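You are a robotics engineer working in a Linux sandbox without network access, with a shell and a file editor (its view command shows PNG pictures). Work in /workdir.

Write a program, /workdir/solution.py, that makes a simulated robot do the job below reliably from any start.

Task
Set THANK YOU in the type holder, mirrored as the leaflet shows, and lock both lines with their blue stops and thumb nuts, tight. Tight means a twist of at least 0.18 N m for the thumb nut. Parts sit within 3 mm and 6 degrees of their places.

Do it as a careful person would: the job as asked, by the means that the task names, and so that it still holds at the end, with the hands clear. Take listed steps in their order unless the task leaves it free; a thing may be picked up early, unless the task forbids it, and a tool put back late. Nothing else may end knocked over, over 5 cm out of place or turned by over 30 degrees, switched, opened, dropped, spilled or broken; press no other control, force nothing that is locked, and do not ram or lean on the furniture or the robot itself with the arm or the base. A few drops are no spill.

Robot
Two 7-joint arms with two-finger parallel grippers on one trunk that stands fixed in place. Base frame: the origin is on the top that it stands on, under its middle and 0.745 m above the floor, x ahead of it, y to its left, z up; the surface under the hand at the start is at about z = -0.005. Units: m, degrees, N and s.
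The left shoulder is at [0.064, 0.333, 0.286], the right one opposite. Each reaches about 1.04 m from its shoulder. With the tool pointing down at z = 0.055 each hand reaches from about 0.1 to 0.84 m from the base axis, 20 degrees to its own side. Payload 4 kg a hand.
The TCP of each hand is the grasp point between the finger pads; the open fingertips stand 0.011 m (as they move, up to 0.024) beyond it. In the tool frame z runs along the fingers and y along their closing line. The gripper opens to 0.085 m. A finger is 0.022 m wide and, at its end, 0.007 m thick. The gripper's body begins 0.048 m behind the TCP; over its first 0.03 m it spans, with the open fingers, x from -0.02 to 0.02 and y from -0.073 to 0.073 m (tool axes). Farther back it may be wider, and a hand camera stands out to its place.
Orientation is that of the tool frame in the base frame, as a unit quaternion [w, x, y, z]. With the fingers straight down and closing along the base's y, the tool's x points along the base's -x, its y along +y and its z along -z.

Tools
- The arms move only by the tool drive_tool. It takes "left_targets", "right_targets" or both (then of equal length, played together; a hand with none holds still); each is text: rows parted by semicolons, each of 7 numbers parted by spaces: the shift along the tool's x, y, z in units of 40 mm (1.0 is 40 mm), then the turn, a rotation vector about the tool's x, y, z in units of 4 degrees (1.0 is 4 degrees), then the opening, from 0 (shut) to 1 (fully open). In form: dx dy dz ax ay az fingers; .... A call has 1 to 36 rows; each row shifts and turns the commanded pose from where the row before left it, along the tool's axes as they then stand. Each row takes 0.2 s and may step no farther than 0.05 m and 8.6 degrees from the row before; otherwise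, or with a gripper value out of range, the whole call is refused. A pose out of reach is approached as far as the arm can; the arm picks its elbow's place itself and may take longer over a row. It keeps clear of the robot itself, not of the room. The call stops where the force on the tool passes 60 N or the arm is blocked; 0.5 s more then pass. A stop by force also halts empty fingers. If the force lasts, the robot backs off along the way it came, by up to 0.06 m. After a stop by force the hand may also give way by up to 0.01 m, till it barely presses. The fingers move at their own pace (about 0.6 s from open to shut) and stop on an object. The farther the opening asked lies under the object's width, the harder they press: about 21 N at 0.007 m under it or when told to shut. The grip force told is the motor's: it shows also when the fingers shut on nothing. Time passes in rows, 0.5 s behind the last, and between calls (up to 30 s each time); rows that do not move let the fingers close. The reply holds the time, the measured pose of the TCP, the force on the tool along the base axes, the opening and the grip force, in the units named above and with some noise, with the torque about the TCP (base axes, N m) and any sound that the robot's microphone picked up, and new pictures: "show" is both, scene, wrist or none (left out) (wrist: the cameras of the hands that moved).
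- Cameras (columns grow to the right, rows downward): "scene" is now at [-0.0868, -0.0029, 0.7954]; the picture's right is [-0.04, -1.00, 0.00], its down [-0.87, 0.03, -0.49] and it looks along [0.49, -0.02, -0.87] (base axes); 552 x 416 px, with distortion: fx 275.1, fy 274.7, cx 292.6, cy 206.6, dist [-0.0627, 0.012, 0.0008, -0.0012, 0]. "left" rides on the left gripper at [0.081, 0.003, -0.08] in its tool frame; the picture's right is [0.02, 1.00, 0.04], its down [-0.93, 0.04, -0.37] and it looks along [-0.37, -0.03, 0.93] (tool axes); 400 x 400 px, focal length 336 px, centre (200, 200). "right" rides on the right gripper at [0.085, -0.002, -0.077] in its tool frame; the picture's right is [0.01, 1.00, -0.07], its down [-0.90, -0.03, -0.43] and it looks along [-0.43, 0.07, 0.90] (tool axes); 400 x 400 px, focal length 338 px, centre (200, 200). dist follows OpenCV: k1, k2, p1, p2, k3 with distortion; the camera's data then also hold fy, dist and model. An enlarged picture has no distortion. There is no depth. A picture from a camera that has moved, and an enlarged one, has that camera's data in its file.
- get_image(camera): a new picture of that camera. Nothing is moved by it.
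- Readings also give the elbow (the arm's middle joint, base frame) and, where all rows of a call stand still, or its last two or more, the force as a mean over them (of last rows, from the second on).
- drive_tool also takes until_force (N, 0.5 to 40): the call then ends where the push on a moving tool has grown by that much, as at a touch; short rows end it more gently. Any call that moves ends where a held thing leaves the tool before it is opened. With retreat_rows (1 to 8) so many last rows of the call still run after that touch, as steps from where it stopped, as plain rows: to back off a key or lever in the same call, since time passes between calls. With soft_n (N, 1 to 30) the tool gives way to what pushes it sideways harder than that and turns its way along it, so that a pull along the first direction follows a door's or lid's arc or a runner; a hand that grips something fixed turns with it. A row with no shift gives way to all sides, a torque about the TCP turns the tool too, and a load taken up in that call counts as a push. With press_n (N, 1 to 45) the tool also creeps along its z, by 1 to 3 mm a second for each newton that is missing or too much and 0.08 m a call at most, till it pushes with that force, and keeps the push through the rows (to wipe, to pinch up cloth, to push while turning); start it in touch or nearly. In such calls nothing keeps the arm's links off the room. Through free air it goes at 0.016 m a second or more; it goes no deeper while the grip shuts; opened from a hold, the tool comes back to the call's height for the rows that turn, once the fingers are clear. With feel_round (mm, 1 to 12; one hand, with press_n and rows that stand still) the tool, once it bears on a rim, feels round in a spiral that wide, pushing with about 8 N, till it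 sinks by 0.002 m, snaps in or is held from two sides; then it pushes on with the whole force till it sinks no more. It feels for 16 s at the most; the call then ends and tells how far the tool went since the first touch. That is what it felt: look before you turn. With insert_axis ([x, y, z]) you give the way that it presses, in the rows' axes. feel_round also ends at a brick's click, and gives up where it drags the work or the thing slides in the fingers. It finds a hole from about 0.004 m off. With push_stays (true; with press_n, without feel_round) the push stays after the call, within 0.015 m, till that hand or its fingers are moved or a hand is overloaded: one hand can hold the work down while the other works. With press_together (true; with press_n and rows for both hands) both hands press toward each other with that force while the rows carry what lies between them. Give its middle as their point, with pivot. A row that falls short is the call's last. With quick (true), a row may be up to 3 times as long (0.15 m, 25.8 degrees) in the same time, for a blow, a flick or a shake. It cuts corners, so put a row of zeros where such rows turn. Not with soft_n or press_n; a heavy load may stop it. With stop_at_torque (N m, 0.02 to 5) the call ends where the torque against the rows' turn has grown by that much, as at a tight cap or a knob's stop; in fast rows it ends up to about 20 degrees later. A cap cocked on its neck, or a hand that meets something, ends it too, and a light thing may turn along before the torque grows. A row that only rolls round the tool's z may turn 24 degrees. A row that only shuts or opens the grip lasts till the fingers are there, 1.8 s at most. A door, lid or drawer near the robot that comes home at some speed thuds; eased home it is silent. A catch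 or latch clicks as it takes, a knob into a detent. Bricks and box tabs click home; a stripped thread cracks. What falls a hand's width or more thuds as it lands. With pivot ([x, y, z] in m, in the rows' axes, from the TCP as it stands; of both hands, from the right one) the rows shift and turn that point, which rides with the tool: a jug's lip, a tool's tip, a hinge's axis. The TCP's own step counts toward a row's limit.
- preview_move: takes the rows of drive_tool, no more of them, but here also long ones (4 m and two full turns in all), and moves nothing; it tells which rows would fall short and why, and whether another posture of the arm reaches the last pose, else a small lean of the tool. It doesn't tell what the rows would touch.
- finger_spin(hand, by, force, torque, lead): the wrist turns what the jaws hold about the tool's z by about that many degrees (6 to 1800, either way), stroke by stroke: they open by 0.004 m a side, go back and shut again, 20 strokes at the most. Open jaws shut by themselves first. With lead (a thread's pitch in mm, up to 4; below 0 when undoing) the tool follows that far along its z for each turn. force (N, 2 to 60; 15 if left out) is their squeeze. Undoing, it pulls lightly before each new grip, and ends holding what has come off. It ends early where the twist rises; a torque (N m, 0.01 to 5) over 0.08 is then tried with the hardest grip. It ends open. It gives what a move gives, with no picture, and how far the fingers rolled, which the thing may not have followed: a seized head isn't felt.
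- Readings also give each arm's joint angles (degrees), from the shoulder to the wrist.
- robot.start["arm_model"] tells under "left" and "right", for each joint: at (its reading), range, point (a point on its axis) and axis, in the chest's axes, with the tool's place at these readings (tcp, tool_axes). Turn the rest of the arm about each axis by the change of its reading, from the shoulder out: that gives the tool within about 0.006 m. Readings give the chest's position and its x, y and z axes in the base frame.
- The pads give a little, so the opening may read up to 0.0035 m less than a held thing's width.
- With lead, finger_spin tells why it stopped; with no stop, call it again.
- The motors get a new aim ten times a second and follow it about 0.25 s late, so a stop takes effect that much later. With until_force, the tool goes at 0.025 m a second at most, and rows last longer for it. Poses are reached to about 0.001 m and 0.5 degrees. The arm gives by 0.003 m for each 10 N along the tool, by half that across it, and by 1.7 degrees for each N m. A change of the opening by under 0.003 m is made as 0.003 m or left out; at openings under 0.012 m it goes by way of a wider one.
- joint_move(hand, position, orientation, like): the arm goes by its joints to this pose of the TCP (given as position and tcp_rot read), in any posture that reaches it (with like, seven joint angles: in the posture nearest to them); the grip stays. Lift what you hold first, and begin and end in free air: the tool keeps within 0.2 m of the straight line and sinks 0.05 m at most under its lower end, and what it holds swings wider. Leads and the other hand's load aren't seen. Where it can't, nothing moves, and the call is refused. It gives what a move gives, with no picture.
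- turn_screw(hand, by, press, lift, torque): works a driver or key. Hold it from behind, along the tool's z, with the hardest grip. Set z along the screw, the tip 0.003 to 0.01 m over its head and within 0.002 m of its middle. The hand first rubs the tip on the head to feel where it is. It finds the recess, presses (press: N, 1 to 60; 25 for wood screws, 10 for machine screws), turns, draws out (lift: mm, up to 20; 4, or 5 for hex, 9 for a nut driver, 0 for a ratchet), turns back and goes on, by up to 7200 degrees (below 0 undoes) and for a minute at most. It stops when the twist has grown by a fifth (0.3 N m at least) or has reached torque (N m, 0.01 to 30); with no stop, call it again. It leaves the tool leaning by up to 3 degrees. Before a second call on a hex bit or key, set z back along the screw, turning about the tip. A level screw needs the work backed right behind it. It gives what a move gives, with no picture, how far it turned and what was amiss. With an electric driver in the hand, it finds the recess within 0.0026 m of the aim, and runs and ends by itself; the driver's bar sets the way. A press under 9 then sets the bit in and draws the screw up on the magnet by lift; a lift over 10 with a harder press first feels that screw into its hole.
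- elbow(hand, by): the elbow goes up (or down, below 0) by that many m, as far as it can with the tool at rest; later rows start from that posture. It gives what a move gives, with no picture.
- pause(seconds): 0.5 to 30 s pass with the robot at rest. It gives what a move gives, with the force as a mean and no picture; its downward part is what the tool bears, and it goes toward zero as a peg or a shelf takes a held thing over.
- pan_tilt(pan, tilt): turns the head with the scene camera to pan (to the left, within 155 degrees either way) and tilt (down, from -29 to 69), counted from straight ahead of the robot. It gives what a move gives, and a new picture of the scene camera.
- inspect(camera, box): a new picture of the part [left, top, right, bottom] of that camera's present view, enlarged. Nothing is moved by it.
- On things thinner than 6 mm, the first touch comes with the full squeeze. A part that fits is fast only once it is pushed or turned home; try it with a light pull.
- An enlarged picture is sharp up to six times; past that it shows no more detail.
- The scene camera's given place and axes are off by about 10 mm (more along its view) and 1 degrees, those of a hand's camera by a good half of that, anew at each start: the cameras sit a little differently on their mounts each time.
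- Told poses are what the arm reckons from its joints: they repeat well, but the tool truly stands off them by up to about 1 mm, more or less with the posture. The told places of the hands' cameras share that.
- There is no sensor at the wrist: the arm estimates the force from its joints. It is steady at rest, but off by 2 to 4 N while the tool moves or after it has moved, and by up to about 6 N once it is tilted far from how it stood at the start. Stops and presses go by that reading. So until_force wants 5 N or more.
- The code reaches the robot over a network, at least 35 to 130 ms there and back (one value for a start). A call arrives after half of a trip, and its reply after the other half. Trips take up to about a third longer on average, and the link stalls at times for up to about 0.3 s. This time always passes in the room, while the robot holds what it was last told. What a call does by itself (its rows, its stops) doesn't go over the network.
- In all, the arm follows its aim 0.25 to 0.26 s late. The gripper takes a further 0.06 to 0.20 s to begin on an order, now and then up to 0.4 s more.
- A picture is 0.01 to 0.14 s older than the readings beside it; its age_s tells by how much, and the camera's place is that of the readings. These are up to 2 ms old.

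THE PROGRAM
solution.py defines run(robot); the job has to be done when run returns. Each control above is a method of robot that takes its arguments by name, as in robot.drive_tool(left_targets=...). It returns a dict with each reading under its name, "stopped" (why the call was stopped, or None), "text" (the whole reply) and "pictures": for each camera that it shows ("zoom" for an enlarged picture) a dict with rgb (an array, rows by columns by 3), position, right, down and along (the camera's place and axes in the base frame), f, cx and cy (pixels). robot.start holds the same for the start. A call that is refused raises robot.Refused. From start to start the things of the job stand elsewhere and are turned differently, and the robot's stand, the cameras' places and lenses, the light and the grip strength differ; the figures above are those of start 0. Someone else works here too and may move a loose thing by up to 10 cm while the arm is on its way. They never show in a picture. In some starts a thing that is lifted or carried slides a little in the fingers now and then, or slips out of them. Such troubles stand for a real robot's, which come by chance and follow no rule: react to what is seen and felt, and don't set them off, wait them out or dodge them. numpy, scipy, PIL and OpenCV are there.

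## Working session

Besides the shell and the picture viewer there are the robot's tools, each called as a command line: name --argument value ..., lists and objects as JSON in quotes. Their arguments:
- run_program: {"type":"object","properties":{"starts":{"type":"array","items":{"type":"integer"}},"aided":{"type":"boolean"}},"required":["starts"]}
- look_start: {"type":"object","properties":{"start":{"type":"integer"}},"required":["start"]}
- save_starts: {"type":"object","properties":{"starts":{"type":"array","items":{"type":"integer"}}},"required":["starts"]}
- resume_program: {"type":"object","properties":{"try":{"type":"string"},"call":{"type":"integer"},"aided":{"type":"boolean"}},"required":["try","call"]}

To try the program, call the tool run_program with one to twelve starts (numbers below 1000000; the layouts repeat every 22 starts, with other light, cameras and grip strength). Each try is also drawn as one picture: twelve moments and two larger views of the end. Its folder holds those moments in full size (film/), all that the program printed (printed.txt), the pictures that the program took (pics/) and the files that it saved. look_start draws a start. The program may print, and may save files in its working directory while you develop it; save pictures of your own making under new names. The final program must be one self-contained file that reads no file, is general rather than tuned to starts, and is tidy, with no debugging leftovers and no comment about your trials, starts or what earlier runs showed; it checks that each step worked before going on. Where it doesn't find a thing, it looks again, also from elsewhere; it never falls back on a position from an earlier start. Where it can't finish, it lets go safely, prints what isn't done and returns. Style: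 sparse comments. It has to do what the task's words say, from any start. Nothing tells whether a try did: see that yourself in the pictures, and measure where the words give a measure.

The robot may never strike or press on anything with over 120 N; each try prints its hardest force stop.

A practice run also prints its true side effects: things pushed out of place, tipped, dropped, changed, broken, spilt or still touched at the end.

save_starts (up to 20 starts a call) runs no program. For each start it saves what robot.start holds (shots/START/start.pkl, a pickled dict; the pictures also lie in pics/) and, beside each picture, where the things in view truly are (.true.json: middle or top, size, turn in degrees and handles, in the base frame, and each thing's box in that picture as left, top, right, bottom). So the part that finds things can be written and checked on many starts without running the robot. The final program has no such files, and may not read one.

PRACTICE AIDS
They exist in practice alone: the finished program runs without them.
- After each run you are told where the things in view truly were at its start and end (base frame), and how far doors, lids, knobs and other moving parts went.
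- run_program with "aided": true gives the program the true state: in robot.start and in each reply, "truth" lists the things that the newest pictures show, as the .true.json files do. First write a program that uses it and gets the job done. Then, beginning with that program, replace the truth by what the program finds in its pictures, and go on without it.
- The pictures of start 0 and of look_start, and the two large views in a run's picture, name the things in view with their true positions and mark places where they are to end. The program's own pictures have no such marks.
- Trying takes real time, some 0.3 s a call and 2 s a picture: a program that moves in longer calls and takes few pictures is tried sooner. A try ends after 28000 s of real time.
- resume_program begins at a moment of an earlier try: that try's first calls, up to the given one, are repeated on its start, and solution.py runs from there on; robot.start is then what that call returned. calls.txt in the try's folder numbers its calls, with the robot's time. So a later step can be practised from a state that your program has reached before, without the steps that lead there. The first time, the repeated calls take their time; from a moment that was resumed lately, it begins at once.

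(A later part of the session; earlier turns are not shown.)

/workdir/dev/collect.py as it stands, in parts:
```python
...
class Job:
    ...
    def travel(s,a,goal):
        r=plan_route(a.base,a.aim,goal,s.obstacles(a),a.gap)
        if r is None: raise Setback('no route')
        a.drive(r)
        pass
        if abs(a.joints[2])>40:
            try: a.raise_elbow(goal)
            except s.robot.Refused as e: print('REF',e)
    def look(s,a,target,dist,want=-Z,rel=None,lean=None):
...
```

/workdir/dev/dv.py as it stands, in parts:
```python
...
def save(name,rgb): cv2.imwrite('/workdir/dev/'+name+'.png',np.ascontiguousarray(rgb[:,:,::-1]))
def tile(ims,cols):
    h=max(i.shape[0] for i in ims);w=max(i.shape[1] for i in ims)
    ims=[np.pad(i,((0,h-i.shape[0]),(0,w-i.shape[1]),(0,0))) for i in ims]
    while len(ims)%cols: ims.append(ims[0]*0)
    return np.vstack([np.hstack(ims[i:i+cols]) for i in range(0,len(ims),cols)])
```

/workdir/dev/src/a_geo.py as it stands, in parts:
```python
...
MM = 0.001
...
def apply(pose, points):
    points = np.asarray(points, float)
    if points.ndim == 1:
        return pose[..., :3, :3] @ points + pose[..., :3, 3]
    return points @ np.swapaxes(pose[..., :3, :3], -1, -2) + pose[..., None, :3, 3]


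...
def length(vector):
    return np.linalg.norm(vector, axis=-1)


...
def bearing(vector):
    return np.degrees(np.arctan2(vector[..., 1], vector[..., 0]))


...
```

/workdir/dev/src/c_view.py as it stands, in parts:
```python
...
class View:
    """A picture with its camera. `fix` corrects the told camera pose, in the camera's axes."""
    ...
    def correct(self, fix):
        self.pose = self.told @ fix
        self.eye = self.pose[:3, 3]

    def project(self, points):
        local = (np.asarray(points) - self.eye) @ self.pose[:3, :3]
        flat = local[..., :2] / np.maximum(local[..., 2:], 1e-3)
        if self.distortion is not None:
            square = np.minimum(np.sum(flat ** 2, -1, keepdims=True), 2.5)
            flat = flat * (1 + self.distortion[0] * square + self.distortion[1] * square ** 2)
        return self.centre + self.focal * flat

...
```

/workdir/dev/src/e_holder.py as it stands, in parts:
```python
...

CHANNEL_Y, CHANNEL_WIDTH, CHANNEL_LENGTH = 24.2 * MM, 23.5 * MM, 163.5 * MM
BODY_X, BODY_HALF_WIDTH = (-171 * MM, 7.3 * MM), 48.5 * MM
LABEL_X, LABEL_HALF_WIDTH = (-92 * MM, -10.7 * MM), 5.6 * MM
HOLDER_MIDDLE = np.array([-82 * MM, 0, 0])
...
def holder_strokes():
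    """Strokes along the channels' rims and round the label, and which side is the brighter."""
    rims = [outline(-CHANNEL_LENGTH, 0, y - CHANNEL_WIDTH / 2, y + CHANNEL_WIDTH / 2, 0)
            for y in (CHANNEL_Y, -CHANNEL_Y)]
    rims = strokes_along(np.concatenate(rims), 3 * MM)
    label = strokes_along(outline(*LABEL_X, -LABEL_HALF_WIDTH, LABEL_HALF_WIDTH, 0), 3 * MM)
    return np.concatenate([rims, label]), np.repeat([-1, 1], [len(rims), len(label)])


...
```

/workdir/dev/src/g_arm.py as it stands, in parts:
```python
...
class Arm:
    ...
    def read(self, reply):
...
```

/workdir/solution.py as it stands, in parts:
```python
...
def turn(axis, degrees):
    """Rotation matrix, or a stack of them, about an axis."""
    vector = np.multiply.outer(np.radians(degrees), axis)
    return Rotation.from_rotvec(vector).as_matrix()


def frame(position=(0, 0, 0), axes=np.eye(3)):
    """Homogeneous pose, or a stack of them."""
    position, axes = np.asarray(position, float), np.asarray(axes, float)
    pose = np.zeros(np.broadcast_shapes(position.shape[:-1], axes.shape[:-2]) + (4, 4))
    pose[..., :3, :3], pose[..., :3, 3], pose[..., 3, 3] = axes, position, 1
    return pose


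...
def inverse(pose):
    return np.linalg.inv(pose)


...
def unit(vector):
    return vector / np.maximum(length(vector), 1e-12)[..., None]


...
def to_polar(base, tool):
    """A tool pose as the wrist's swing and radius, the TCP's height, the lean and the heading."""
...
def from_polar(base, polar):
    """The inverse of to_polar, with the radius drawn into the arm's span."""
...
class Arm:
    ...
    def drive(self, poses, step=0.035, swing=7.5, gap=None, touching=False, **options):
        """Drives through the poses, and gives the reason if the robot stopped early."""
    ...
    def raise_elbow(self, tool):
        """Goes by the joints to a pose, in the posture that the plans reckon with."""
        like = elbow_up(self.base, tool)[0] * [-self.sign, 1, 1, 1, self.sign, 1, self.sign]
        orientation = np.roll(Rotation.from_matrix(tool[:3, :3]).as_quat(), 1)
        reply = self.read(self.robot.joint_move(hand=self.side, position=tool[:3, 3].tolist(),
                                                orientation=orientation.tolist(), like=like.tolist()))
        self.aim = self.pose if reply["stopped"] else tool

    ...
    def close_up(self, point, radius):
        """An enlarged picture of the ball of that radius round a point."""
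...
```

```bash
cd /workdir; cat dev/src/g_arm.py dev/collect.py dev/dv.py dev/t2.py
```

```text
# ---------------------------------------------------------------- motion

class Setback(Exception):
    """A step did not work; it may be tried again."""


class Arm:
    """One arm, with the pose last commanded (aim) and its latest readings."""

    def __init__(self, robot, side):
        self.robot, self.side = robot, side
        self.sign = 1 if side == "left" else -1
        self.base = np.array(robot.start["arm_model"][side]["point"][0]) * [1, 1, 0]
        self.read(robot.start)
        self.aim, self.gap = self.pose, min(self.opening, FULL_GAP)
        picture = robot.start["pictures"].get(side) or robot.get_image(camera=side)["pictures"][side]
        self.lens = View(picture)
        self.told_mount = inverse(self.pose) @ self.lens.told
        self.fix = np.eye(4)
        self.holder = None
        self.parked = False

    def read(self, reply):
        def reading(name):
            return np.array(reply[f"{self.side}_{name}"], float)

        axes = Rotation.from_quat(np.roll(reading("tcp_rot"), -1)).as_matrix()
        self.pose = frame(reading("position"), axes)
        self.force, self.torque = reading("wrist_force"), reading("ft_torque")
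        self.joints, self.elbow = reading("joint angles"), reading("elbow")
        self.opening = float(reading("opening"))
        return reply

    def mount(self):
        return self.told_mount @ self.fix

    def rods(self):
        shoulder = self.base + SHOULDER_Z * Z
        wrist = apply(self.pose, -HAND * Z)
        return [(shoulder, self.elbow, 0.062), (self.elbow, wrist, 0.06),
                (wrist, apply(self.pose, -0.04 * Z), 0.09)]

    def rows(self, poses, step, swing):
        """Rows that lead from the aim through the poses, and the pose after each row."""
        rows, stations, here = [], [], self.aim
        for goal in poses:
            way = goal[:3, 3] - here[:3, 3]
            spin = Rotation.from_matrix(here[:3, :3].T @ goal[:3, :3]).as_rotvec()
            count = int(np.ceil(max(length(way) / step, np.degrees(length(spin)) / swing, 1)))
            for _ in range(count):
                shift = here[:3, :3].T @ way / count
                numbers = [*shift / 0.04, *np.degrees(spin) / count / 4, self.gap / FULL_GAP]
                rows.append(" ".join(f"{number:.5f}" for number in numbers))
                here = here @ nudge([*shift, *spin / count])
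                stations.append(here)
        return rows, stations

    def can_follow(self, poses):
        rows, _ = self.rows(poses, 0.3, 60)
        reply = self.robot.preview_move(**{f"{self.side}_targets": ";".join(rows[:36])})
        return "short" not in reply["text"]

    def drive(self, poses, step=0.035, swing=7.5, gap=None, touching=False, **options):
        """Drives through the poses, and gives the reason if the robot stopped early."""
        if gap is not None:
            self.gap = float(np.clip(gap, 0, FULL_GAP))
        rows, stations = self.rows(poses, step, swing)
        for first in range(0, len(rows), 36):
            targets = {f"{self.side}_targets": ";".join(rows[first:first + 36])}
            reply = self.read(self.robot.drive_tool(**targets, **options))
            self.aim = stations[first:first + 36][-1]
            if reply["stopped"] or "press_n" in options:
                self.aim = self.pose
                if not options:
                    raise Setback(reply["stopped"])
                return reply["stopped"]
            if touching:
                continue
            miss = self.pose[:3, 3] - self.aim[:3, 3]
            if length(miss) > 4 * MM or angle_between(self.pose, self.aim) > 2:
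                self.aim = self.pose
                raise Setback(f"the {self.side} arm fell short by {length(miss) / MM:.0f} mm")
            # The robot keeps its own aim; in free air ours is drawn toward it by the readings.
            spin = Rotation.from_matrix(self.aim[:3, :3].T @ self.pose[:3, :3]).as_rotvec()
            self.aim = shifted(self.aim, 0.2 * miss) @ nudge([0, 0, 0, *0.2 * spin])
        return None

    def set_gap(self, gap, touching=False):
        self.drive([self.aim] * 3, gap=gap, touching=touching)

    def raise_elbow(self, tool):
        """Goes by the joints to a pose, in the posture that the plans reckon with."""
        like = elbow_up(self.base, tool)[0] * [-self.sign, 1, 1, 1, self.sign, 1, self.sign]
        orientation = np.roll(Rotation.from_matrix(tool[:3, :3]).as_quat(), 1)
        reply = self.read(self.robot.joint_move(hand=self.side, position=tool[:3, 3].tolist(),
                                                orientation=orientation.tolist(), like=like.tolist()))
        self.aim = self.pose if reply["stopped"] else tool

    def photo(self):
        return View(self.robot.get_image(camera=self.side)["pictures"][self.side], self.fix)

    def close_up(self, point, radius):
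        """An enlarged picture of the ball of that radius round a point."""
        lens = self.lens
        lens.told = self.pose @ self.told_mount
        lens.correct(self.fix)
        half = int(np.clip(radius * lens.pixels_per_m(point), lens.width / 12 + 1, lens.width / 2))
        u, v = np.clip(lens.project(point), half, lens.width - half).astype(int).tolist()
        reply = self.robot.inspect(camera=self.side, box=[u - half, v - half, u + half, v + half])
        return View(reply["pictures"]["zoom"], self.fix)


def plan_route(base, start, goal, obstacles, gap, load=None):
    """The lowest clear way that rises from the start, swings round and sinks to the goal."""
    first, last = to_polar(base, start), to_polar(base, goal)
    change = abs(last - first)
    sweep = max(change[0] + length(change[3:5]), abs((last - first)[0] + (last - first)[5]))
    count = int(max(sweep / 7, length(goal[:3, 3] - start[:3, 3]) / 0.03)) + 2
    shares = np.linspace(0, 1, count)
    tips = finger_balls(gap) if load is None else np.concatenate([finger_balls(gap), load])

    def clearance(tools):
        return np.minimum(obstacles.arm_clearance(base, tools, gap), obstacles.clearance(tools, tips))

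    def climb(a, b):
        return np.linspace(a, b, int(abs(b[2] - a[2]) / 0.03) + 2)[1:-1]

    needed = min(0.02, clearance(np.stack([start, goal])).min() - 2 * MM)
    low = min(first[2], last[2])
    detours = itertools.product((0, 0.03, 0.07, 0.12, 0.2, 0.28), (0, -0.06, 0.06, -0.14, 0.14, -0.25))
    for lift, bulge in sorted(detours, key=lambda detour: detour[0] + abs(detour[1])):
        across = first + np.outer(shares, last - first)
        across[:, 1] += bulge * np.sqrt(np.sin(np.pi * shares).clip(0))
        across[:, 2] = np.maximum(across[:, 2], low + lift)
        polar = np.concatenate([climb(first, across[0]), across, climb(across[-1], last)])
        tools = from_polar(base, polar)
        inner = np.minimum(length(polar - first), length(polar - last)) > 1e-9
        bent = abs(elbow_up(base, tools)[0][:, 5]) > 115
        if not np.any(inner & (bent | (clearance(tools) < needed))):
            return [*tools[inner], goal]
    return None


def viewpoints(arm, target, distance):
    """Tool poses of many headings and leans from which the hand's camera looks at a point."""
    leans = [np.eye(3)] + [turn(turn(Z, side) @ X, lean)
                           for lean in (14, 28, 42) for side in range(0, 360, 45)]
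    headings = pointing_down(bearing(target - arm.base) + np.arange(-140, 141, 20))
    axes = (np.array(leans)[:, None] @ headings).reshape(-1, 3, 3)
    return frame(target - axes @ apply(arm.mount(), distance * unit(Z - 0.08 * Y)), axes)

import time,pickle
class Job:
    def __init__(s,robot):
        s.robot=robot;s.arms=[Arm(robot,'left'),Arm(robot,'right')];s.table=0.3;s.boxes=[]
    def other(s,a): return s.arms[a is s.arms[0]]
    def obstacles(s,a):
        rods=[(b.base,b.base+0.3*Z,0.05) for b in s.arms]+[(0*Z,0.3*Z,0.05),(0.3*Z,np.array([-0.14,0,0.85]),0.06)]+s.other(a).rods()
        return Obstacles(s.table,s.boxes,rods)
    def travel(s,a,goal):
        r=plan_route(a.base,a.aim,goal,s.obstacles(a),a.gap)
        if r is None: raise Setback('no route')
        a.drive(r)
        pass
        if abs(a.joints[2])>40:
            try: a.raise_elbow(goal)
            except s.robot.Refused as e: print('REF',e)
    def look(s,a,target,dist,want=-Z,rel=None,lean=None):
        T=np.concatenate([viewpoints(a,target,d) for d in dist]);ob=s.obstacles(a)
        eye=(T@a.mount())[:,:3,3]
        cost=np.degrees(np.arccos(unit(target-eye)@unit(want)))+strain(a.base,T)+0.15*abs(to_polar(a.base,T)-to_polar(a.base,a.aim))[:,5]+100*abs(length(eye-target)-dist[0])
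        if rel is not None: cost+=abs(to_polar(a.base,T)[:,5]-rel)
        ok=(ob.arm_clearance(a.base,T,a.gap)>0.03)&(ob.clearance(T,finger_balls(a.gap))>0.02)&~Obstacles(-1,ob.boxes,ob.rods).hides(eye,target)
        cost[~ok]=np.inf
        for i in np.argsort(cost)[:5]:
            if np.isfinite(cost[i]):
                try: s.travel(a,T[i]);return True
                except Setback as e: print('SB',e)
        print('NO LOOK',target);return False
def run(robot):
    J=Job(robot);t0=time.time()
    H=spot_holder(View(robot.start['pictures']['scene']),[0.25,0,0.01],0.7,0.004)[0][1]
    for a in J.arms:
        p=to_polar(a.base,a.aim);p[2]=0.38;q=p.copy();q[1:3]=0.4,0.45
        a.drive([from_polar(a.base,p),from_polar(a.base,q)],gap=0.0)
        q[5]=0;q[0]+=a.sign*40;a.raise_elbow(from_polar(a.base,q))
    mid=apply(H,HOLDER_MIDDLE)
    a=min(J.arms,key=lambda a:abs(length(mid-a.base)-0.42));b=J.other(a)
    J.travel(b,from_polar(b.base,[120*b.sign,0.4,0.45,0,0,0]))
    D=dict(side=a.side,mount=a.told_mount,H0=H,cal=[],leaf=[],survey=[],zoom=[],near=[]);truth={}
    def pic(rep,name):
        for t in rep['truth']: truth[(t['name'],tuple(t['centre']))]=t
        return dict(rep['pictures'][name],opening=a.opening,tool=a.pose,gap=a.gap)
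    shot=lambda: pic(robot.get_image(camera=a.side),a.side)
    J.look(a,mid,[0.48,0.52]);D['high']=shot()
    sc,H=spot_holder(View(D['high']),mid,0.06,0.002)[0];print('holder',sc);D['H']=H;mid=apply(H,HOLDER_MIDDLE)
    for dx in(-0.07,0.02,0.11):
        if J.look(a,mid+H[:3,:3]@[dx,0.25,0.12],[0.5,0.45,0.4],H[:3,:3]@[0,0.6,-1]): D['leaf'].append(shot())
    L=[t for t in truth.values() if t['name']=='leaflet']
    if L:
        L=L[0];w,d,h=L['size'];J.boxes.append((frame(L['centre'],turn(Z,L['yaw'])@turn(X,-35)),np.array([w/2,0.01,h/2/0.82])))
    J.table=0.04
    for dx,dy in((0,-0.06),(0.3,-0.04),(-0.27,-0.06)):
        if J.look(a,mid+H[:3,:3]@[dx,dy,0],[0.42,0.36]):
            p=shot();D['survey'].append(p);v=View(p)
            for k,t in list(truth.items()):
                if t['name'] in('leaflet','type board') or k in [z[0] for z in D['zoom']]: continue
                c=np.array(t['centre']);u=v.project(c)
                if v.shows(u,25) and not(u[1]>260 and abs(u[0]-200)<60) and not Obstacles(-1,[],J.obstacles(a).rods).hides(v.eye,c):
                    u,w=np.clip(u,36,364).astype(int).tolist()
                    D['zoom'].append((k,pic(robot.inspect(camera=a.side,box=[u-36,w-36,u+36,w+36]),'zoom')))
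    for rel,dist,want,gap in((-80,0.22,-Z,0.02),(-40,0.3,-Z+0.3*H[:3,0],0.03),(0,0.2,-Z-0.5*H[:3,0],0.03),(0,0.2,-Z+0.25*H[:3,0],0.06),(40,0.3,-Z+0.3*H[:3,1],0.06),(80,0.22,-Z,0.045)):
        a.gap=gap
        if J.look(a,mid,[dist,dist+0.04],want,rel): D['cal'].append(shot())
    D['truth']=truth
    pickle.dump(D,open('data.pkl','wb'));print('real',time.time()-t0)
import glob,json,os,sys,pickle
for f in sorted(glob.glob('/workdir/dev/src/[a-y]_*.py')): exec(compile(open(f).read(),f,'exec'))
np.set_printoptions(suppress=True,precision=4,linewidth=170)
def loadpic(f):
    d=json.load(open(f[:-4]+'.json'));d['rgb']=cv2.imread(f)[:,:,::-1].copy();return d
def lastrun(start=None):
    return sorted(glob.glob('/workdir/runs/*'+('' if start is None else '_start%d'%start)))[-1]
def save(name,rgb): cv2.imwrite('/workdir/dev/'+name+'.png',np.ascontiguousarray(rgb[:,:,::-1]))
def tile(ims,cols):
    h=max(i.shape[0] for i in ims);w=max(i.shape[1] for i in ims)
    ims=[np.pad(i,((0,h-i.shape[0]),(0,w-i.shape[1]),(0,0))) for i in ims]
    while len(ims)%cols: ims.append(ims[0]*0)
    return np.vstack([np.hstack(ims[i:i+cols]) for i in range(0,len(ims),cols)])
exec(open('/workdir/dev/dv.py').read())
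def hstrokes(d):
    S,sense=HS;rim=sense<0
    x,y=S[...,0],S[...,1]
    yc=np.sign(y)*CHANNEL_Y
    y2=np.where(rim[:,None],np.sign(y)*(CHANNEL_Y+d[0])+(y-yc)*(1+d[1]/CHANNEL_WIDTH),y*(1+d[4]/LABEL_HALF_WIDTH)+d[5])
    x2=np.where(rim[:,None],x,x+np.interp(x,LABEL_X,d[2:4]))
    return np.stack([x2,y2,np.where(rim[:,None],0,d[6])+0*x],-1)
HS=holder_strokes()
def pads(gap,g=np.zeros(6)):
    t=tip_reach(gap)+g[0]-0.0015;E=[]
    lin=lambda a,b,n:np.stack([np.linspace(a,b,n+2)[1:-1],np.linspace(a,b,n+2)[1:-1]+0.0002*unit(np.array(b)-a)],1)
    for s in(1,-1):
        a,b=sorted([s*(gap/2+0.0017+g[1]),s*(gap/2+0.0066+g[2])]);x=.011+g[3];r=t-.0347+g[4]
        c=[[x,a,r],[x,b,r],[x,b,t],[x,a,t]]
        E+=[lin(c[i],c[(i+1)%4],(4,16)[i%2]) for i in range(4)]
    return np.concatenate(E)+[0,g[5],0]
def calib(D,free=1):
    V=[View(p) for p in D['cal']];W=[View(p) for p in D['cal']];S,sense=HS;n=len(V);op=[p['opening'] or -0.0022 for p in D['cal']]
    for w,p in zip(W,D['cal']): w.told=inverse(p['tool'])@w.told;w.correct(np.eye(4))
    obs=[]
    for w,o in zip(W,op):
        uv=w.project(pads(o));obs.append(uv[::5,0]+EdgeMap(w,0.5,45).best_shift(uv)[0])
    def dpads(p,g=np.zeros(6)):
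        for w in W: w.correct(nudge(p))
        return [w.project(pads(o,g)) for w,o in zip(W,op)]
    sp=np.array([.005]*3+[.01]*3)
    p0=least_squares(lambda p:np.r_[np.concatenate([(a[::5,0]-b).ravel() for a,b in zip(dpads(p*sp),obs)])/20,p],np.zeros(6)).x*sp
    ps=[np.ones(80)]*n
    q,sh=fit_edges(W,lambda q:dpads(p0+q),sp,[8,6,4,3,2,2],ps);p0=p0+q
    print(' pads only',p0[:3]/MM,np.degrees(p0[3:]),np.round(sh,2))
    H=D['H'];v=View(D['high'],nudge(p0));C=frame(HOLDER_MIDDLE)
    H=spot_holder(v,apply(H,HOLDER_MIDDLE),0.02,0.002)[0][1]
    def hp(H,p): return H@C@nudge([*p[:3],0,0,p[3]])@inverse(C)
    p,sh=fit_edges([v],lambda p:[v.project(apply(hp(H,[p[0],p[1],0,p[2]]),(S-HOLDER_MIDDLE)*(.95+p[3])+HOLDER_MIDDLE))],[.01,.01,.1,.1],[6,6,4,3,2],[sense])
    s=.95+p[3];H=hp(H,[p[0],p[1],0,p[2]])@frame(HOLDER_MIDDLE*(1-s))
    for v in V: v.correct(nudge(p0))
    p,sh=fit_edges(V,lambda p:[v.project(apply(hp(H,p),S*(s+p[4]))) for v in V],[.01,.01,.01,.1,.1],[10,8,6,4,3],[sense]*n)
    H=hp(H,p);s+=p[4]
    def draw2(q):
        p=p0+q[:6];S=hstrokes(q[11:18]);out=[]
        for i,v in enumerate(V): v.correct(nudge(p)@nudge(q[24+6*i:30+6*i]));out.append(v.project(apply(hp(H,q[6:10]),S*(s+q[10]))))
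        return out+dpads(p,q[18:24])
    q,sh=fit_edges(V+W,draw2,np.r_[sp*3,[.02,.02,.02,.05,.05],[.003]*7,[.003*free+1e-6]*6,([.0015]*3+[.003]*3)*n],[4,3,2,2],[sense]*n+ps)
    draw2(q)
    p=p0+q[:6];s+=q[10];d=q[11:18];H=hp(H,q[6:10])
    print(' fix',p[:3]/MM,np.degrees(p[3:6]),'z',H[2,3].round(4),'s',s.round(4),'sh',np.round(sh,2))
    print('  pitch/2,w,len,lab',(np.array([CHANNEL_Y+d[0],CHANNEL_WIDTH+d[1],CHANNEL_LENGTH,LABEL_X[0]+d[2],LABEL_X[1]+d[3],LABEL_HALF_WIDTH+d[4],d[5],d[6]])/MM).round(2),'pad',(q[18:24]/MM).round(2))
    e=q[24:].reshape(-1,6);print('  view err',(e[:,:3].std(0)/MM).round(2),np.degrees(e[:,3:].std(0)).round(2))
    return nudge(p),H,s,V
if __name__=='__main__':
  for st in sys.argv[1:]:
    f=sorted(glob.glob(f'runs/*_start{st}/data.pkl'))[-1];D=pickle.load(open(f,'rb'));print(st,[(t['size'],t['foot_top_z']) for t in D['truth'].values() if t['name']=='end stop'][:1])
    fix,H,s,V=calib(D)
    pickle.dump((fix,H,s,[v.pose for v in V]),open(f.replace('data','cal'),'wb'))
```

```bash
cd /workdir; python3 - <<'E'
exec(open('dev/dv.py').read())
ims=[]
for r in ['008_start0','009_start20']:
    D=pickle.load(open(f'runs/{r}/data.pkl','rb'))
    ims+=[p['rgb'] for p in D['cal']]+[D['high']['rgb'],D['survey'][0]['rgb']]
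save('a',tile(ims,4))
E
cat dev/truth.py dev/cat.py dev/top.py
```

```text
import json,glob
def truth(i):
    T={}
    for f in glob.glob(f'/workdir/shots/{i}/pics/*.true.json'):
        for t in json.load(open(f))['things']:
            T[(t['name'],tuple(t.get('centre',t.get('top',[]))))]=t
    return sorted(T.values(),key=lambda t:t['name'])
if __name__=='__main__':
  import sys
  for i in sys.argv[1:]:
    print('==',i)
    for t in truth(i): print('  ',t['name'][:14].ljust(14),t.get('centre'),t['size'],t['yaw'],t['tilt'],t['foot_top_z'],{k:v for k,v in t.items() if k not in('name','centre','size','yaw','tilt','foot_top_z','box')} or '')
import sys,cv2,numpy as np
# usage: cat.py out cols scale files...
out,cols,sc=sys.argv[1],int(sys.argv[2]),float(sys.argv[3])
ims=[]
for f in sys.argv[4:]:
    im=cv2.imread(f)
    im=cv2.resize(im,None,fx=sc,fy=sc,interpolation=cv2.INTER_CUBIC if sc>1 else cv2.INTER_AREA)
    cv2.putText(im,f.split('/')[-1][:-4],(3,14),0,0.45,(0,255,255),1)
    ims.append(im)
h=max(i.shape[0] for i in ims);w=max(i.shape[1] for i in ims)
ims=[np.pad(i,((0,h-i.shape[0]),(0,w-i.shape[1]),(0,0))) for i in ims]
while len(ims)%cols: ims.append(ims[0]*0)
cv2.imwrite(out,np.vstack([np.hstack(ims[i:i+cols]) for i in range(0,len(ims),cols)]))
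import pickle,sys,numpy as np,cv2
sys.path.insert(0,'dev')
from truth import truth
def project(pic,P):
    d=np.asarray(P)-pic['position'];z=d@pic['along'];x=(d@pic['right'])/z;y=(d@pic['down'])/z
    if 'dist' in pic:
        k1,k2,p1,p2,k3=pic['dist'];r2=x*x+y*y;g=1+k1*r2+k2*r2**2+k3*r2**3
        x,y=x*g+2*p1*x*y+p2*(r2+2*x*x),y*g+p1*(r2+2*y*y)+2*p2*x*y
    return np.stack([pic['cx']+pic['f']*x,pic['cy']+pic.get('fy',pic['f'])*y],-1)
ims=[]
for i in range(22):
    d=pickle.load(open(f'shots/{i}/start.pkl','rb'));pic=d['pictures']['scene']
    y0=0.05 if d['head pan, tilt'][0]<-15 else 0.5
    res=0.0022;N=410
    Y,X=np.meshgrid(y0-np.arange(N)*res,0.72-np.arange(N)*res)
    uv=project(pic,np.stack([X,Y,0*X+0.005],-1)).astype(np.float32)
    im=cv2.remap(pic['rgb'][:,:,::-1].copy(),uv[...,0],uv[...,1],cv2.INTER_CUBIC)
    px=lambda x,y:(int((y0-y)/res),int((0.72-x)/res))
    for s,c in((1,(255,0,0)),(-1,(0,0,255))):
        for r in(0.046,0.245,0.73): cv2.circle(im,px(0.06,0.33*s),int(r/res),c,1)
    for t in truth(i):
        n=t['name'];c=t['centre']
        a=np.radians(t['yaw']);R=np.array([[np.cos(a),-np.sin(a)],[np.sin(a),np.cos(a)]])
        q=np.array([px(*(np.array(c[:2])+R@(np.array(t['size'][:2])*k/2))) for k in([1,1],[1,-1],[-1,-1],[-1,1])])
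        cv2.polylines(im,[q],True,(255,0,255),1)
    cv2.putText(im,str(i),(5,25),0,0.9,(0,255,255),2)
    ims.append(im)
while len(ims)%12: ims.append(ims[0]*0)
for k in range(2): cv2.imwrite(f'dev/m{k}.png',np.vstack([np.hstack(ims[i:i+4]) for i in range(12*k,12*k+12,4)]))
```

View /workdir/dev/a.png

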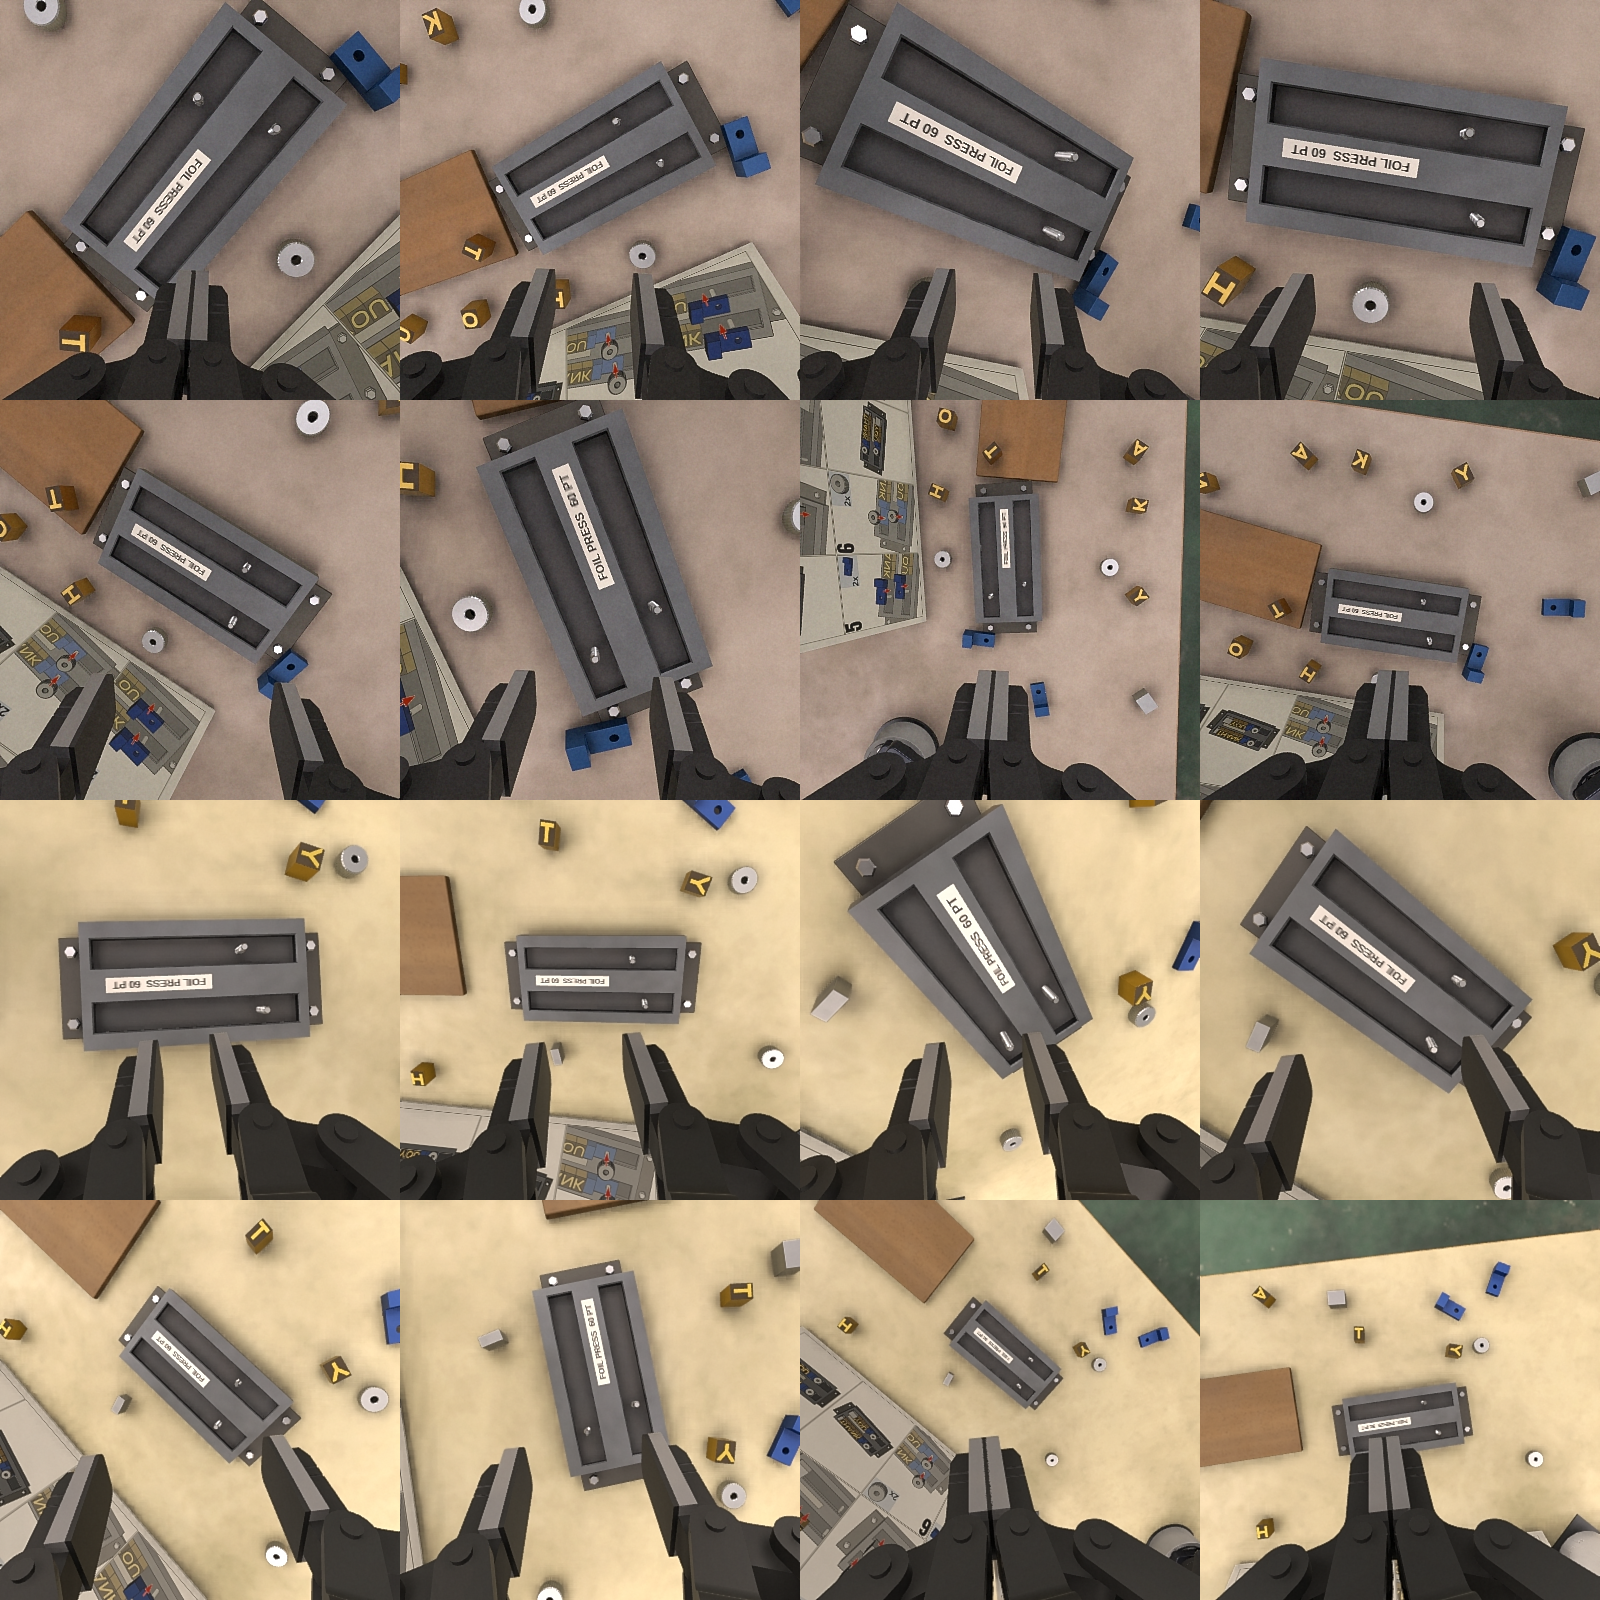

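```bash
cd /workdir; python3 - <<'E'
import re
p='dev/src/e_holder.py';s=open(p).read()
s=s.replace("24.2 * MM, 23.5 * MM, 163.5 * MM","24.45 * MM, 23.45 * MM, 163.5 * MM")
s=s.replace("LABEL_X, LABEL_HALF_WIDTH = (-92 * MM, -10.7 * MM), 5.6 * MM","LABEL_X, LABEL_HALF_WIDTH, LABEL_Z = (-92.35 * MM, -10.35 * MM), 5.85 * MM, 2.2 * MM")
s=s.replace("LABEL_HALF_WIDTH, 0), 3","LABEL_HALF_WIDTH, LABEL_Z), 3")
open(p,'w').write(s)
E
cat > dev/t3.py <<'E'
exec(open('/workdir/dev/dv.py').read())
ims=[]
for r in sys.argv[1:]:
    D=pickle.load(open(f'runs/{r}/data.pkl','rb'));fix,H,s,P=pickle.load(open(f'runs/{r}/cal.pkl','rb'))
    for (x,y) in((-130.3,24.45),(-115.3,-24.45)):
      for p,pose in zip(D['cal'],P):
        v=View(p);v.told=pose;v.correct(np.eye(4))
        c=v.project(apply(H,np.array([x,y,8])*MM*s));h=30;k=4.4
        M=np.array([[k,0,-(c[0]-h)*k],[0,k,-(c[1]-h)*k]])
        im=cv2.warpAffine(v.rgb,M,(int(2*h*k),)*2,flags=cv2.INTER_CUBIC);im=(255*(im/255.)**0.7).astype(np.uint8)
        a=np.linspace(0,2*np.pi,13)
        for z in(-6,20):
            q=v.project(apply(H,np.stack([x+3*np.cos(a),y+3*np.sin(a),0*a+z],1)*MM*s))
            for u in q: cv2.circle(im,tuple(np.rint(M@[*u,1]).astype(int)),1,(255,0,0),-1)
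        for yy in(-11.72,11.72):
          for z,col in((0,(0,255,0)),(-6,(255,255,0))):
            q=v.project(apply(H,np.stack([x+np.linspace(-20,20,9),np.full(9,y+yy),np.full(9,z)],1)*MM*s))
            for u in q: cv2.circle(im,tuple(np.rint(M@[*u,1]).astype(int)),1,col,-1)
        ims.append(im)
save('a',tile(ims,6))
E
python3 dev/t3.py 008_start0 009_start9
```

```text
(no output)
```

View /workdir/dev/a.png

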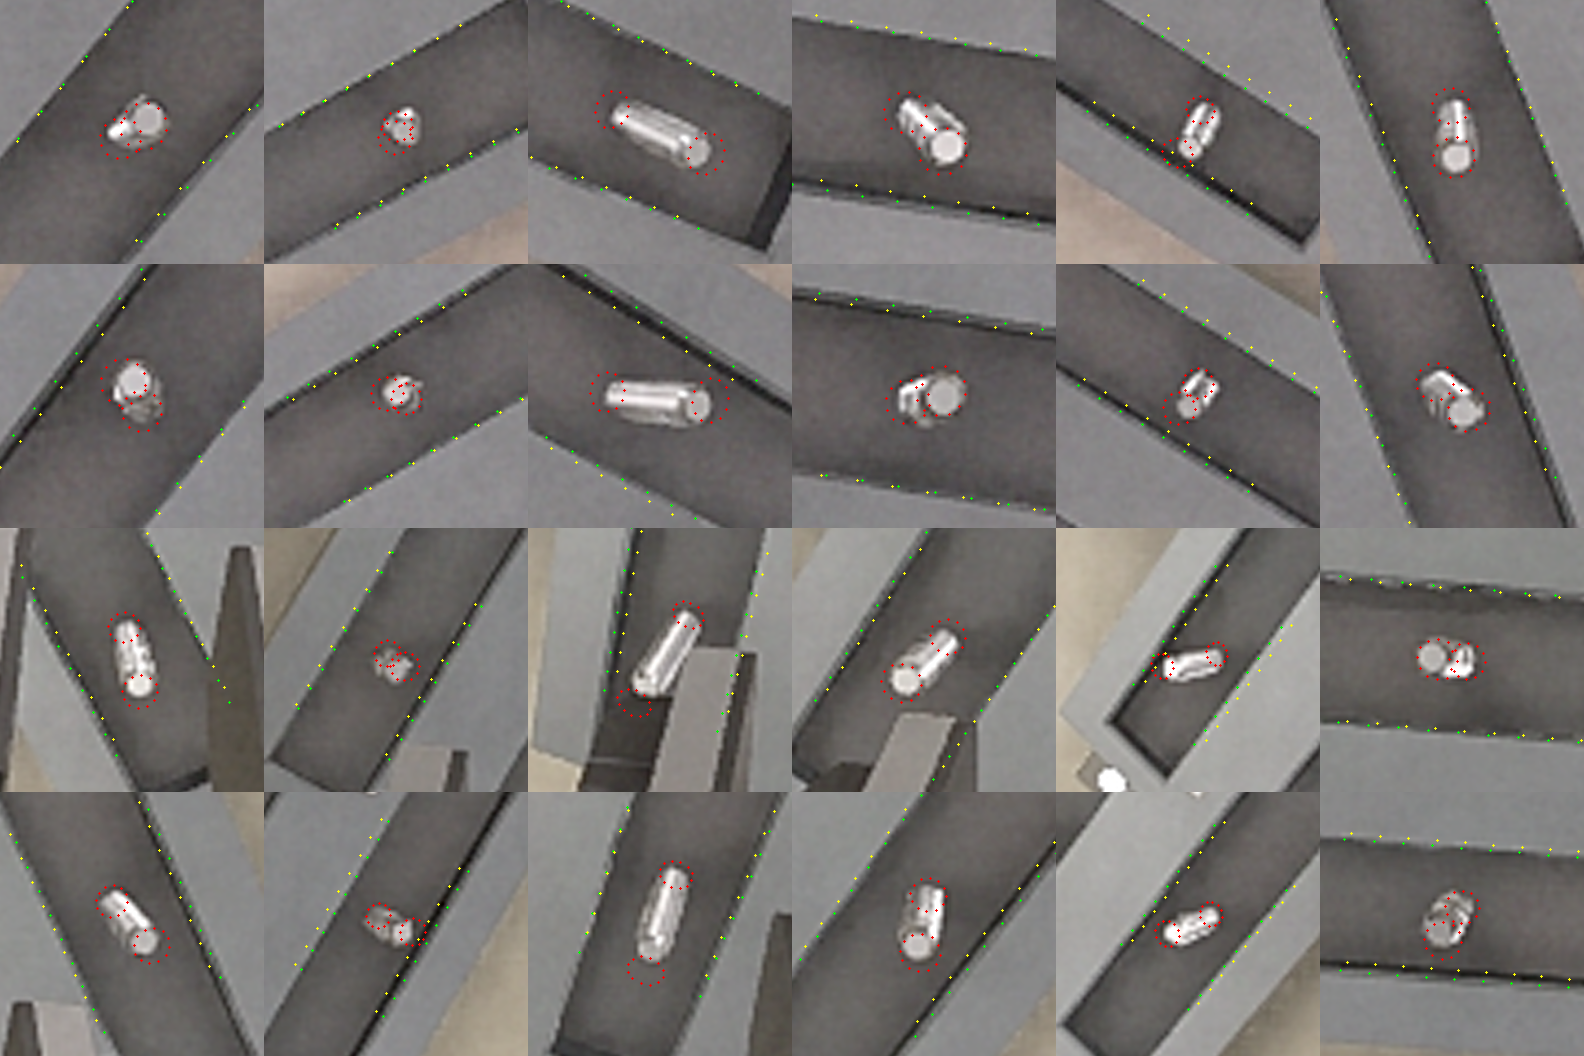

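```bash
cd /workdir; python3 - <<'E'
exec(open('dev/dv.py').read())
for r in('008_start0','009_start20'):
  D=pickle.load(open(f'runs/{r}/data.pkl','rb'));fix,H,s,P=pickle.load(open(f'runs/{r}/cal.pkl','rb'))
  print(s,H[:3,3],bearing(H[:3,0]))
  for t in sorted(D['truth'].values(),key=lambda t:t['name']): print(t['name'],t['centre'],t['size'],t['yaw'],t['tilt'],t['foot_top_z'],round(length(np.array(t['centre'][:2])-[.06,.33]),2))
E
```

```text
0.99822002725559 [0.4077 0.1021 0.0114] 38.923535332122555
end stop [0.206, -0.115, 0.004] [0.047, 0.021, 0.019] -133.0 0 [-0.005, 0.014] 0.47
end stop [0.224, 0.013, 0.007] [0.047, 0.021, 0.019] 120.0 14 [-0.005, 0.019] 0.36
leaflet [0.295, 0.29, 0.121] [0.399, 0.183, 0.252] 39.0 0 [-0.005, 0.247] 0.24
letter a type [0.563, -0.002, 0.007] [0.019, 0.021, 0.024] 93.0 0 [-0.005, 0.018] 0.6
letter h type [0.363, 0.185, 0.007] [0.017, 0.021, 0.024] -166.0 0 [-0.005, 0.018] 0.34
letter k type [0.51, -0.049, 0.007] [0.016, 0.021, 0.024] -154.0 0 [-0.005, 0.018] 0.59
letter n type [0.625, 0.111, 0.007] [0.017, 0.021, 0.024] 153.0 0 [-0.005, 0.018] 0.61
letter o type [0.45, 0.231, 0.007] [0.018, 0.021, 0.024] -159.0 0 [-0.005, 0.018] 0.4
letter t type [0.449, 0.152, 0.015] [0.015, 0.021, 0.024] 76.0 0 [0.003, 0.027] 0.43
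letter u type [0.526, 0.27, 0.007] [0.017, 0.021, 0.024] -104.0 0 [-0.005, 0.018] 0.47
letter y type [0.414, -0.128, 0.007] [0.018, 0.021, 0.024] -105.0 0 [-0.005, 0.018] 0.58
long spacing block [0.3, -0.238, 0.004] [0.026, 0.021, 0.019] -107.0 0 [-0.005, 0.014] 0.62
short spacing block [0.131, -0.263, 0.004] [0.01, 0.021, 0.019] -91.0 0 [-0.005, 0.014] 0.6
small tea carton [-0.255, -0.591, 0.026] [0.039, 0.025, 0.062] 42.0 0 [-0.005, 0.057] 0.97
small tea carton [-0.197, -0.544, 0.026] [0.039, 0.025, 0.062] 37.0 0 [-0.005, 0.057] 0.91
thumb nut [0.289, 0.127, 0.001] [0.025, 0.024, 0.012] -111.0 0 [-0.005, 0.007] 0.31
thumb nut [0.423, -0.073, 0.001] [0.025, 0.024, 0.012] 105.0 0 [-0.005, 0.007] 0.54
type board [0.527, 0.158, -0.001] [0.196, 0.115, 0.008] 31.0 0 [-0.005, 0.003] 0.5
0.929250454684048 [0.4689 0.3907 0.0112] 46.46415416105417
end stop [0.466, 0.162, 0.007] [0.043, 0.02, 0.018] 10.0 0 [-0.002, 0.016] 0.44
end stop [0.436, 0.085, 0.007] [0.043, 0.02, 0.018] -70.0 0 [-0.002, 0.016] 0.45
leaflet [0.241, 0.566, 0.14] [0.45, 0.206, 0.284] 43.0 0 [-0.002, 0.282] 0.3
letter a type [0.68, 0.323, 0.009] [0.017, 0.02, 0.022] 90.0 0 [-0.002, 0.02] 0.62
letter h type [0.474, 0.577, 0.009] [0.015, 0.02, 0.022] 45.0 0 [-0.002, 0.02] 0.48
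letter k type [0.693, 0.6, 0.009] [0.015, 0.02, 0.022] -18.0 0 [-0.002, 0.02] 0.69
letter n type [0.722, 0.442, 0.009] [0.016, 0.02, 0.022] 33.0 0 [-0.002, 0.02] 0.67
letter o type [0.708, 0.64, 0.009] [0.017, 0.02, 0.022] 168.0 0 [-0.002, 0.02] 0.72
letter t type [0.543, 0.28, 0.009] [0.014, 0.02, 0.022] -142.0 0 [-0.002, 0.02] 0.49
letter u type [0.811, 0.48, 0.009] [0.016, 0.02, 0.022] -22.0 0 [-0.002, 0.02] 0.77
letter y type [0.421, 0.211, 0.009] [0.017, 0.02, 0.022] 120.0 0 [-0.002, 0.02] 0.38
long spacing block [0.599, 0.26, 0.007] [0.024, 0.02, 0.018] -137.0 0 [-0.002, 0.016] 0.54
short spacing block [0.384, 0.433, 0.007] [0.009, 0.02, 0.018] -122.0 0 [-0.002, 0.016] 0.34
thumb nut [0.225, 0.259, 0.004] [0.023, 0.022, 0.011] 14.0 0 [-0.002, 0.009] 0.18
thumb nut [0.394, 0.177, 0.004] [0.023, 0.022, 0.011] -169.0 0 [-0.002, 0.009] 0.37
type board [0.611, 0.489, 0.002] [0.189, 0.122, 0.009] 47.0 0 [-0.002, 0.007] 0.57
```

```bash
cd /workdir; python3 - <<'E'
exec(open('dev/dv.py').read())
D=pickle.load(open(f'runs/008_start0/data.pkl','rb'));fix,H,s,P=pickle.load(open(f'runs/008_start0/cal.pkl','rb'))
T=[(t['name'],t['centre'],t['yaw']) for t in sorted(D['truth'].values(),key=lambda t:t['name'])]
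c=open('dev/collect.py').read().split('def run(robot)')[0]
open('dev/exp0.py','w').write(c+f'''
FIX=np.array({fix.tolist()});H=np.array({H.tolist()});TR={T!r}
def setup(robot,first=False):
    J=Job(robot);a,b=J.arms;a.fix=FIX
    if first:
        for m in J.arms:
            p=to_polar(m.base,m.aim);p[2]=0.38;q=p.copy();q[1:3]=0.4,0.45
            m.drive([from_polar(m.base,p),from_polar(m.base,q)],gap=0.04)
            q[5]=0;q[0]+=m.sign*20;m.raise_elbow(from_polar(m.base,q))
        J.travel(b,from_polar(b.base,[120*b.sign,0.4,0.45,0,0,0]))
    J.boxes.append((frame([0.295,0.29,0.121],turn(Z,39)@turn(X,-35)),np.array([.2,0.01,.252/2/0.82])));J.table=0.035
    return J,a
def st(a,tag):
    print(tag,(apply(inverse(H),a.pose[:3,3])/MM).round(1),'F',a.force.round(1),'M',a.torque.round(2),'gap',round(a.opening/MM,1))
''')
E
cat > dev/exp.py <<'E'
def run(robot):
    J,a=setup(robot,True);out=[]
    items=[(n,np.array(c),y) for n,c,y in TR if 'carton' not in n and n not in('leaflet','type board')]
    items+=[('stud',apply(H,np.array(p)*MM),0) for p in([-130.3,24.45,5],[-115.3,-24.45,5])]
    items.sort(key=lambda t:-bearing(t[1]-a.base))
    for n,c,y in items:
        if J.look(a,c,[0.2,0.24]):
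            v=a.close_up(c,0.032 if 'stop' in n else 0.02);out.append((n,c,y,v.__dict__))
        if 'letter' not in n or n[7] in 'tn':
            if J.look(a,c,[0.2,0.24],-Z-0.7*unit((c-a.base)*[1,1,0])):
                v=a.close_up(c,0.032 if 'stop' in n else 0.02);out.append((n,c,y,v.__dict__))
    pickle.dump(out,open('near.pkl','wb'))
E
cat dev/src/[a-g]_*.py dev/exp0.py dev/exp.py > solution.py
```

```text
(no output)
```

run_program --starts '[0]' --aided true

```text
start 0: the program ran to its end; ended at 90 s after 59 calls; force stops 0; side effects: none; picture: runs/010_start0/film.png
truly, at the start (base frame, m): letter t type middle [0.449, 0.152, 0.015], turned 76.0 degrees; letter h type middle [0.363, 0.185, 0.007], turned -166.0 degrees; letter a type middle [0.563, -0.002, 0.007], turned 93.0 degrees; letter n type middle [0.625, 0.111, 0.007], turned 153.0 degrees; letter k type middle [0.51, -0.049, 0.007], turned -154.0 degrees; letter y type middle [0.414, -0.128, 0.007], turned -105.0 degrees; letter o type middle [0.45, 0.231, 0.007], turned -159.0 degrees; letter u type middle [0.526, 0.27, 0.007], turned -104.0 degrees; short spacing block middle [0.131, -0.263, 0.004], turned -91.0 degrees; end stop middle [0.206, -0.115, 0.004], turned -133.0 degrees; long spacing block middle [0.3, -0.238, 0.004], turned -107.0 degrees; end stop middle [0.224, 0.013, 0.007], turned 120.0 degrees; thumb nut middle [0.289, 0.127, 0.001], turned -111.0 degrees; thumb nut middle [0.423, -0.073, 0.001], turned 105.0 degrees; leaflet middle [0.295, 0.29, 0.121], turned 39.0 degrees; type board middle [0.527, 0.158, -0.001], turned 31.0 degrees
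truly, at the end (base frame, m): letter t type middle [0.449, 0.152, 0.015], turned 76.0 degrees; letter h type middle [0.363, 0.185, 0.007], turned -166.0 degrees; letter a type middle [0.563, -0.002, 0.007], turned 93.0 degrees; letter n type middle [0.625, 0.111, 0.007], turned 153.0 degrees; letter k type middle [0.51, -0.049, 0.007], turned -154.0 degrees; letter y type middle [0.414, -0.128, 0.007], turned -105.0 degrees; letter o type middle [0.45, 0.231, 0.007], turned -159.0 degrees; letter u type middle [0.526, 0.27, 0.007], turned -104.0 degrees; short spacing block middle [0.131, -0.263, 0.004], turned -91.0 degrees; end stop middle [0.206, -0.115, 0.004], turned -133.0 degrees; long spacing block middle [0.3, -0.238, 0.004], turned -107.0 degrees; end stop middle [0.224, 0.013, 0.007], turned 120.0 degrees; thumb nut middle [0.289, 0.127, 0.001], turned -111.0 degrees; thumb nut middle [0.423, -0.073, 0.001], turned 105.0 degrees; small tea carton middle [-0.15, -0.419, 0.026], turned -15.0 degrees; small tea carton middle [-0.086, -0.526, 0.026], turned 77.0 degrees
```

```bash
cd /workdir; cat >> dev/dv.py <<'E'
def asview(d):
    v=View.__new__(View);v.__dict__.update(d);v._tones={};return v
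E
python3 - <<'E'
exec(open('dev/dv.py').read())
N=pickle.load(open('runs/010_start0/near.pkl','rb'))
print([n[0] for n in N])
save('a',tile([cv2.resize(n[3]['rgb'],(266,266),interpolation=cv2.INTER_AREA) for n in N],6))
E
```

```text
['letter u type', 'letter o type', 'letter n type', 'letter n type', 'letter t type', 'letter t type', 'letter h type', 'letter a type', 'letter k type', 'thumb nut', 'thumb nut', 'thumb nut', 'thumb nut', 'stud', 'stud', 'stud', 'stud', 'letter y type', 'end stop', 'end stop', 'long spacing block', 'long spacing block', 'end stop', 'end stop', 'short spacing block', 'short spacing block']
```

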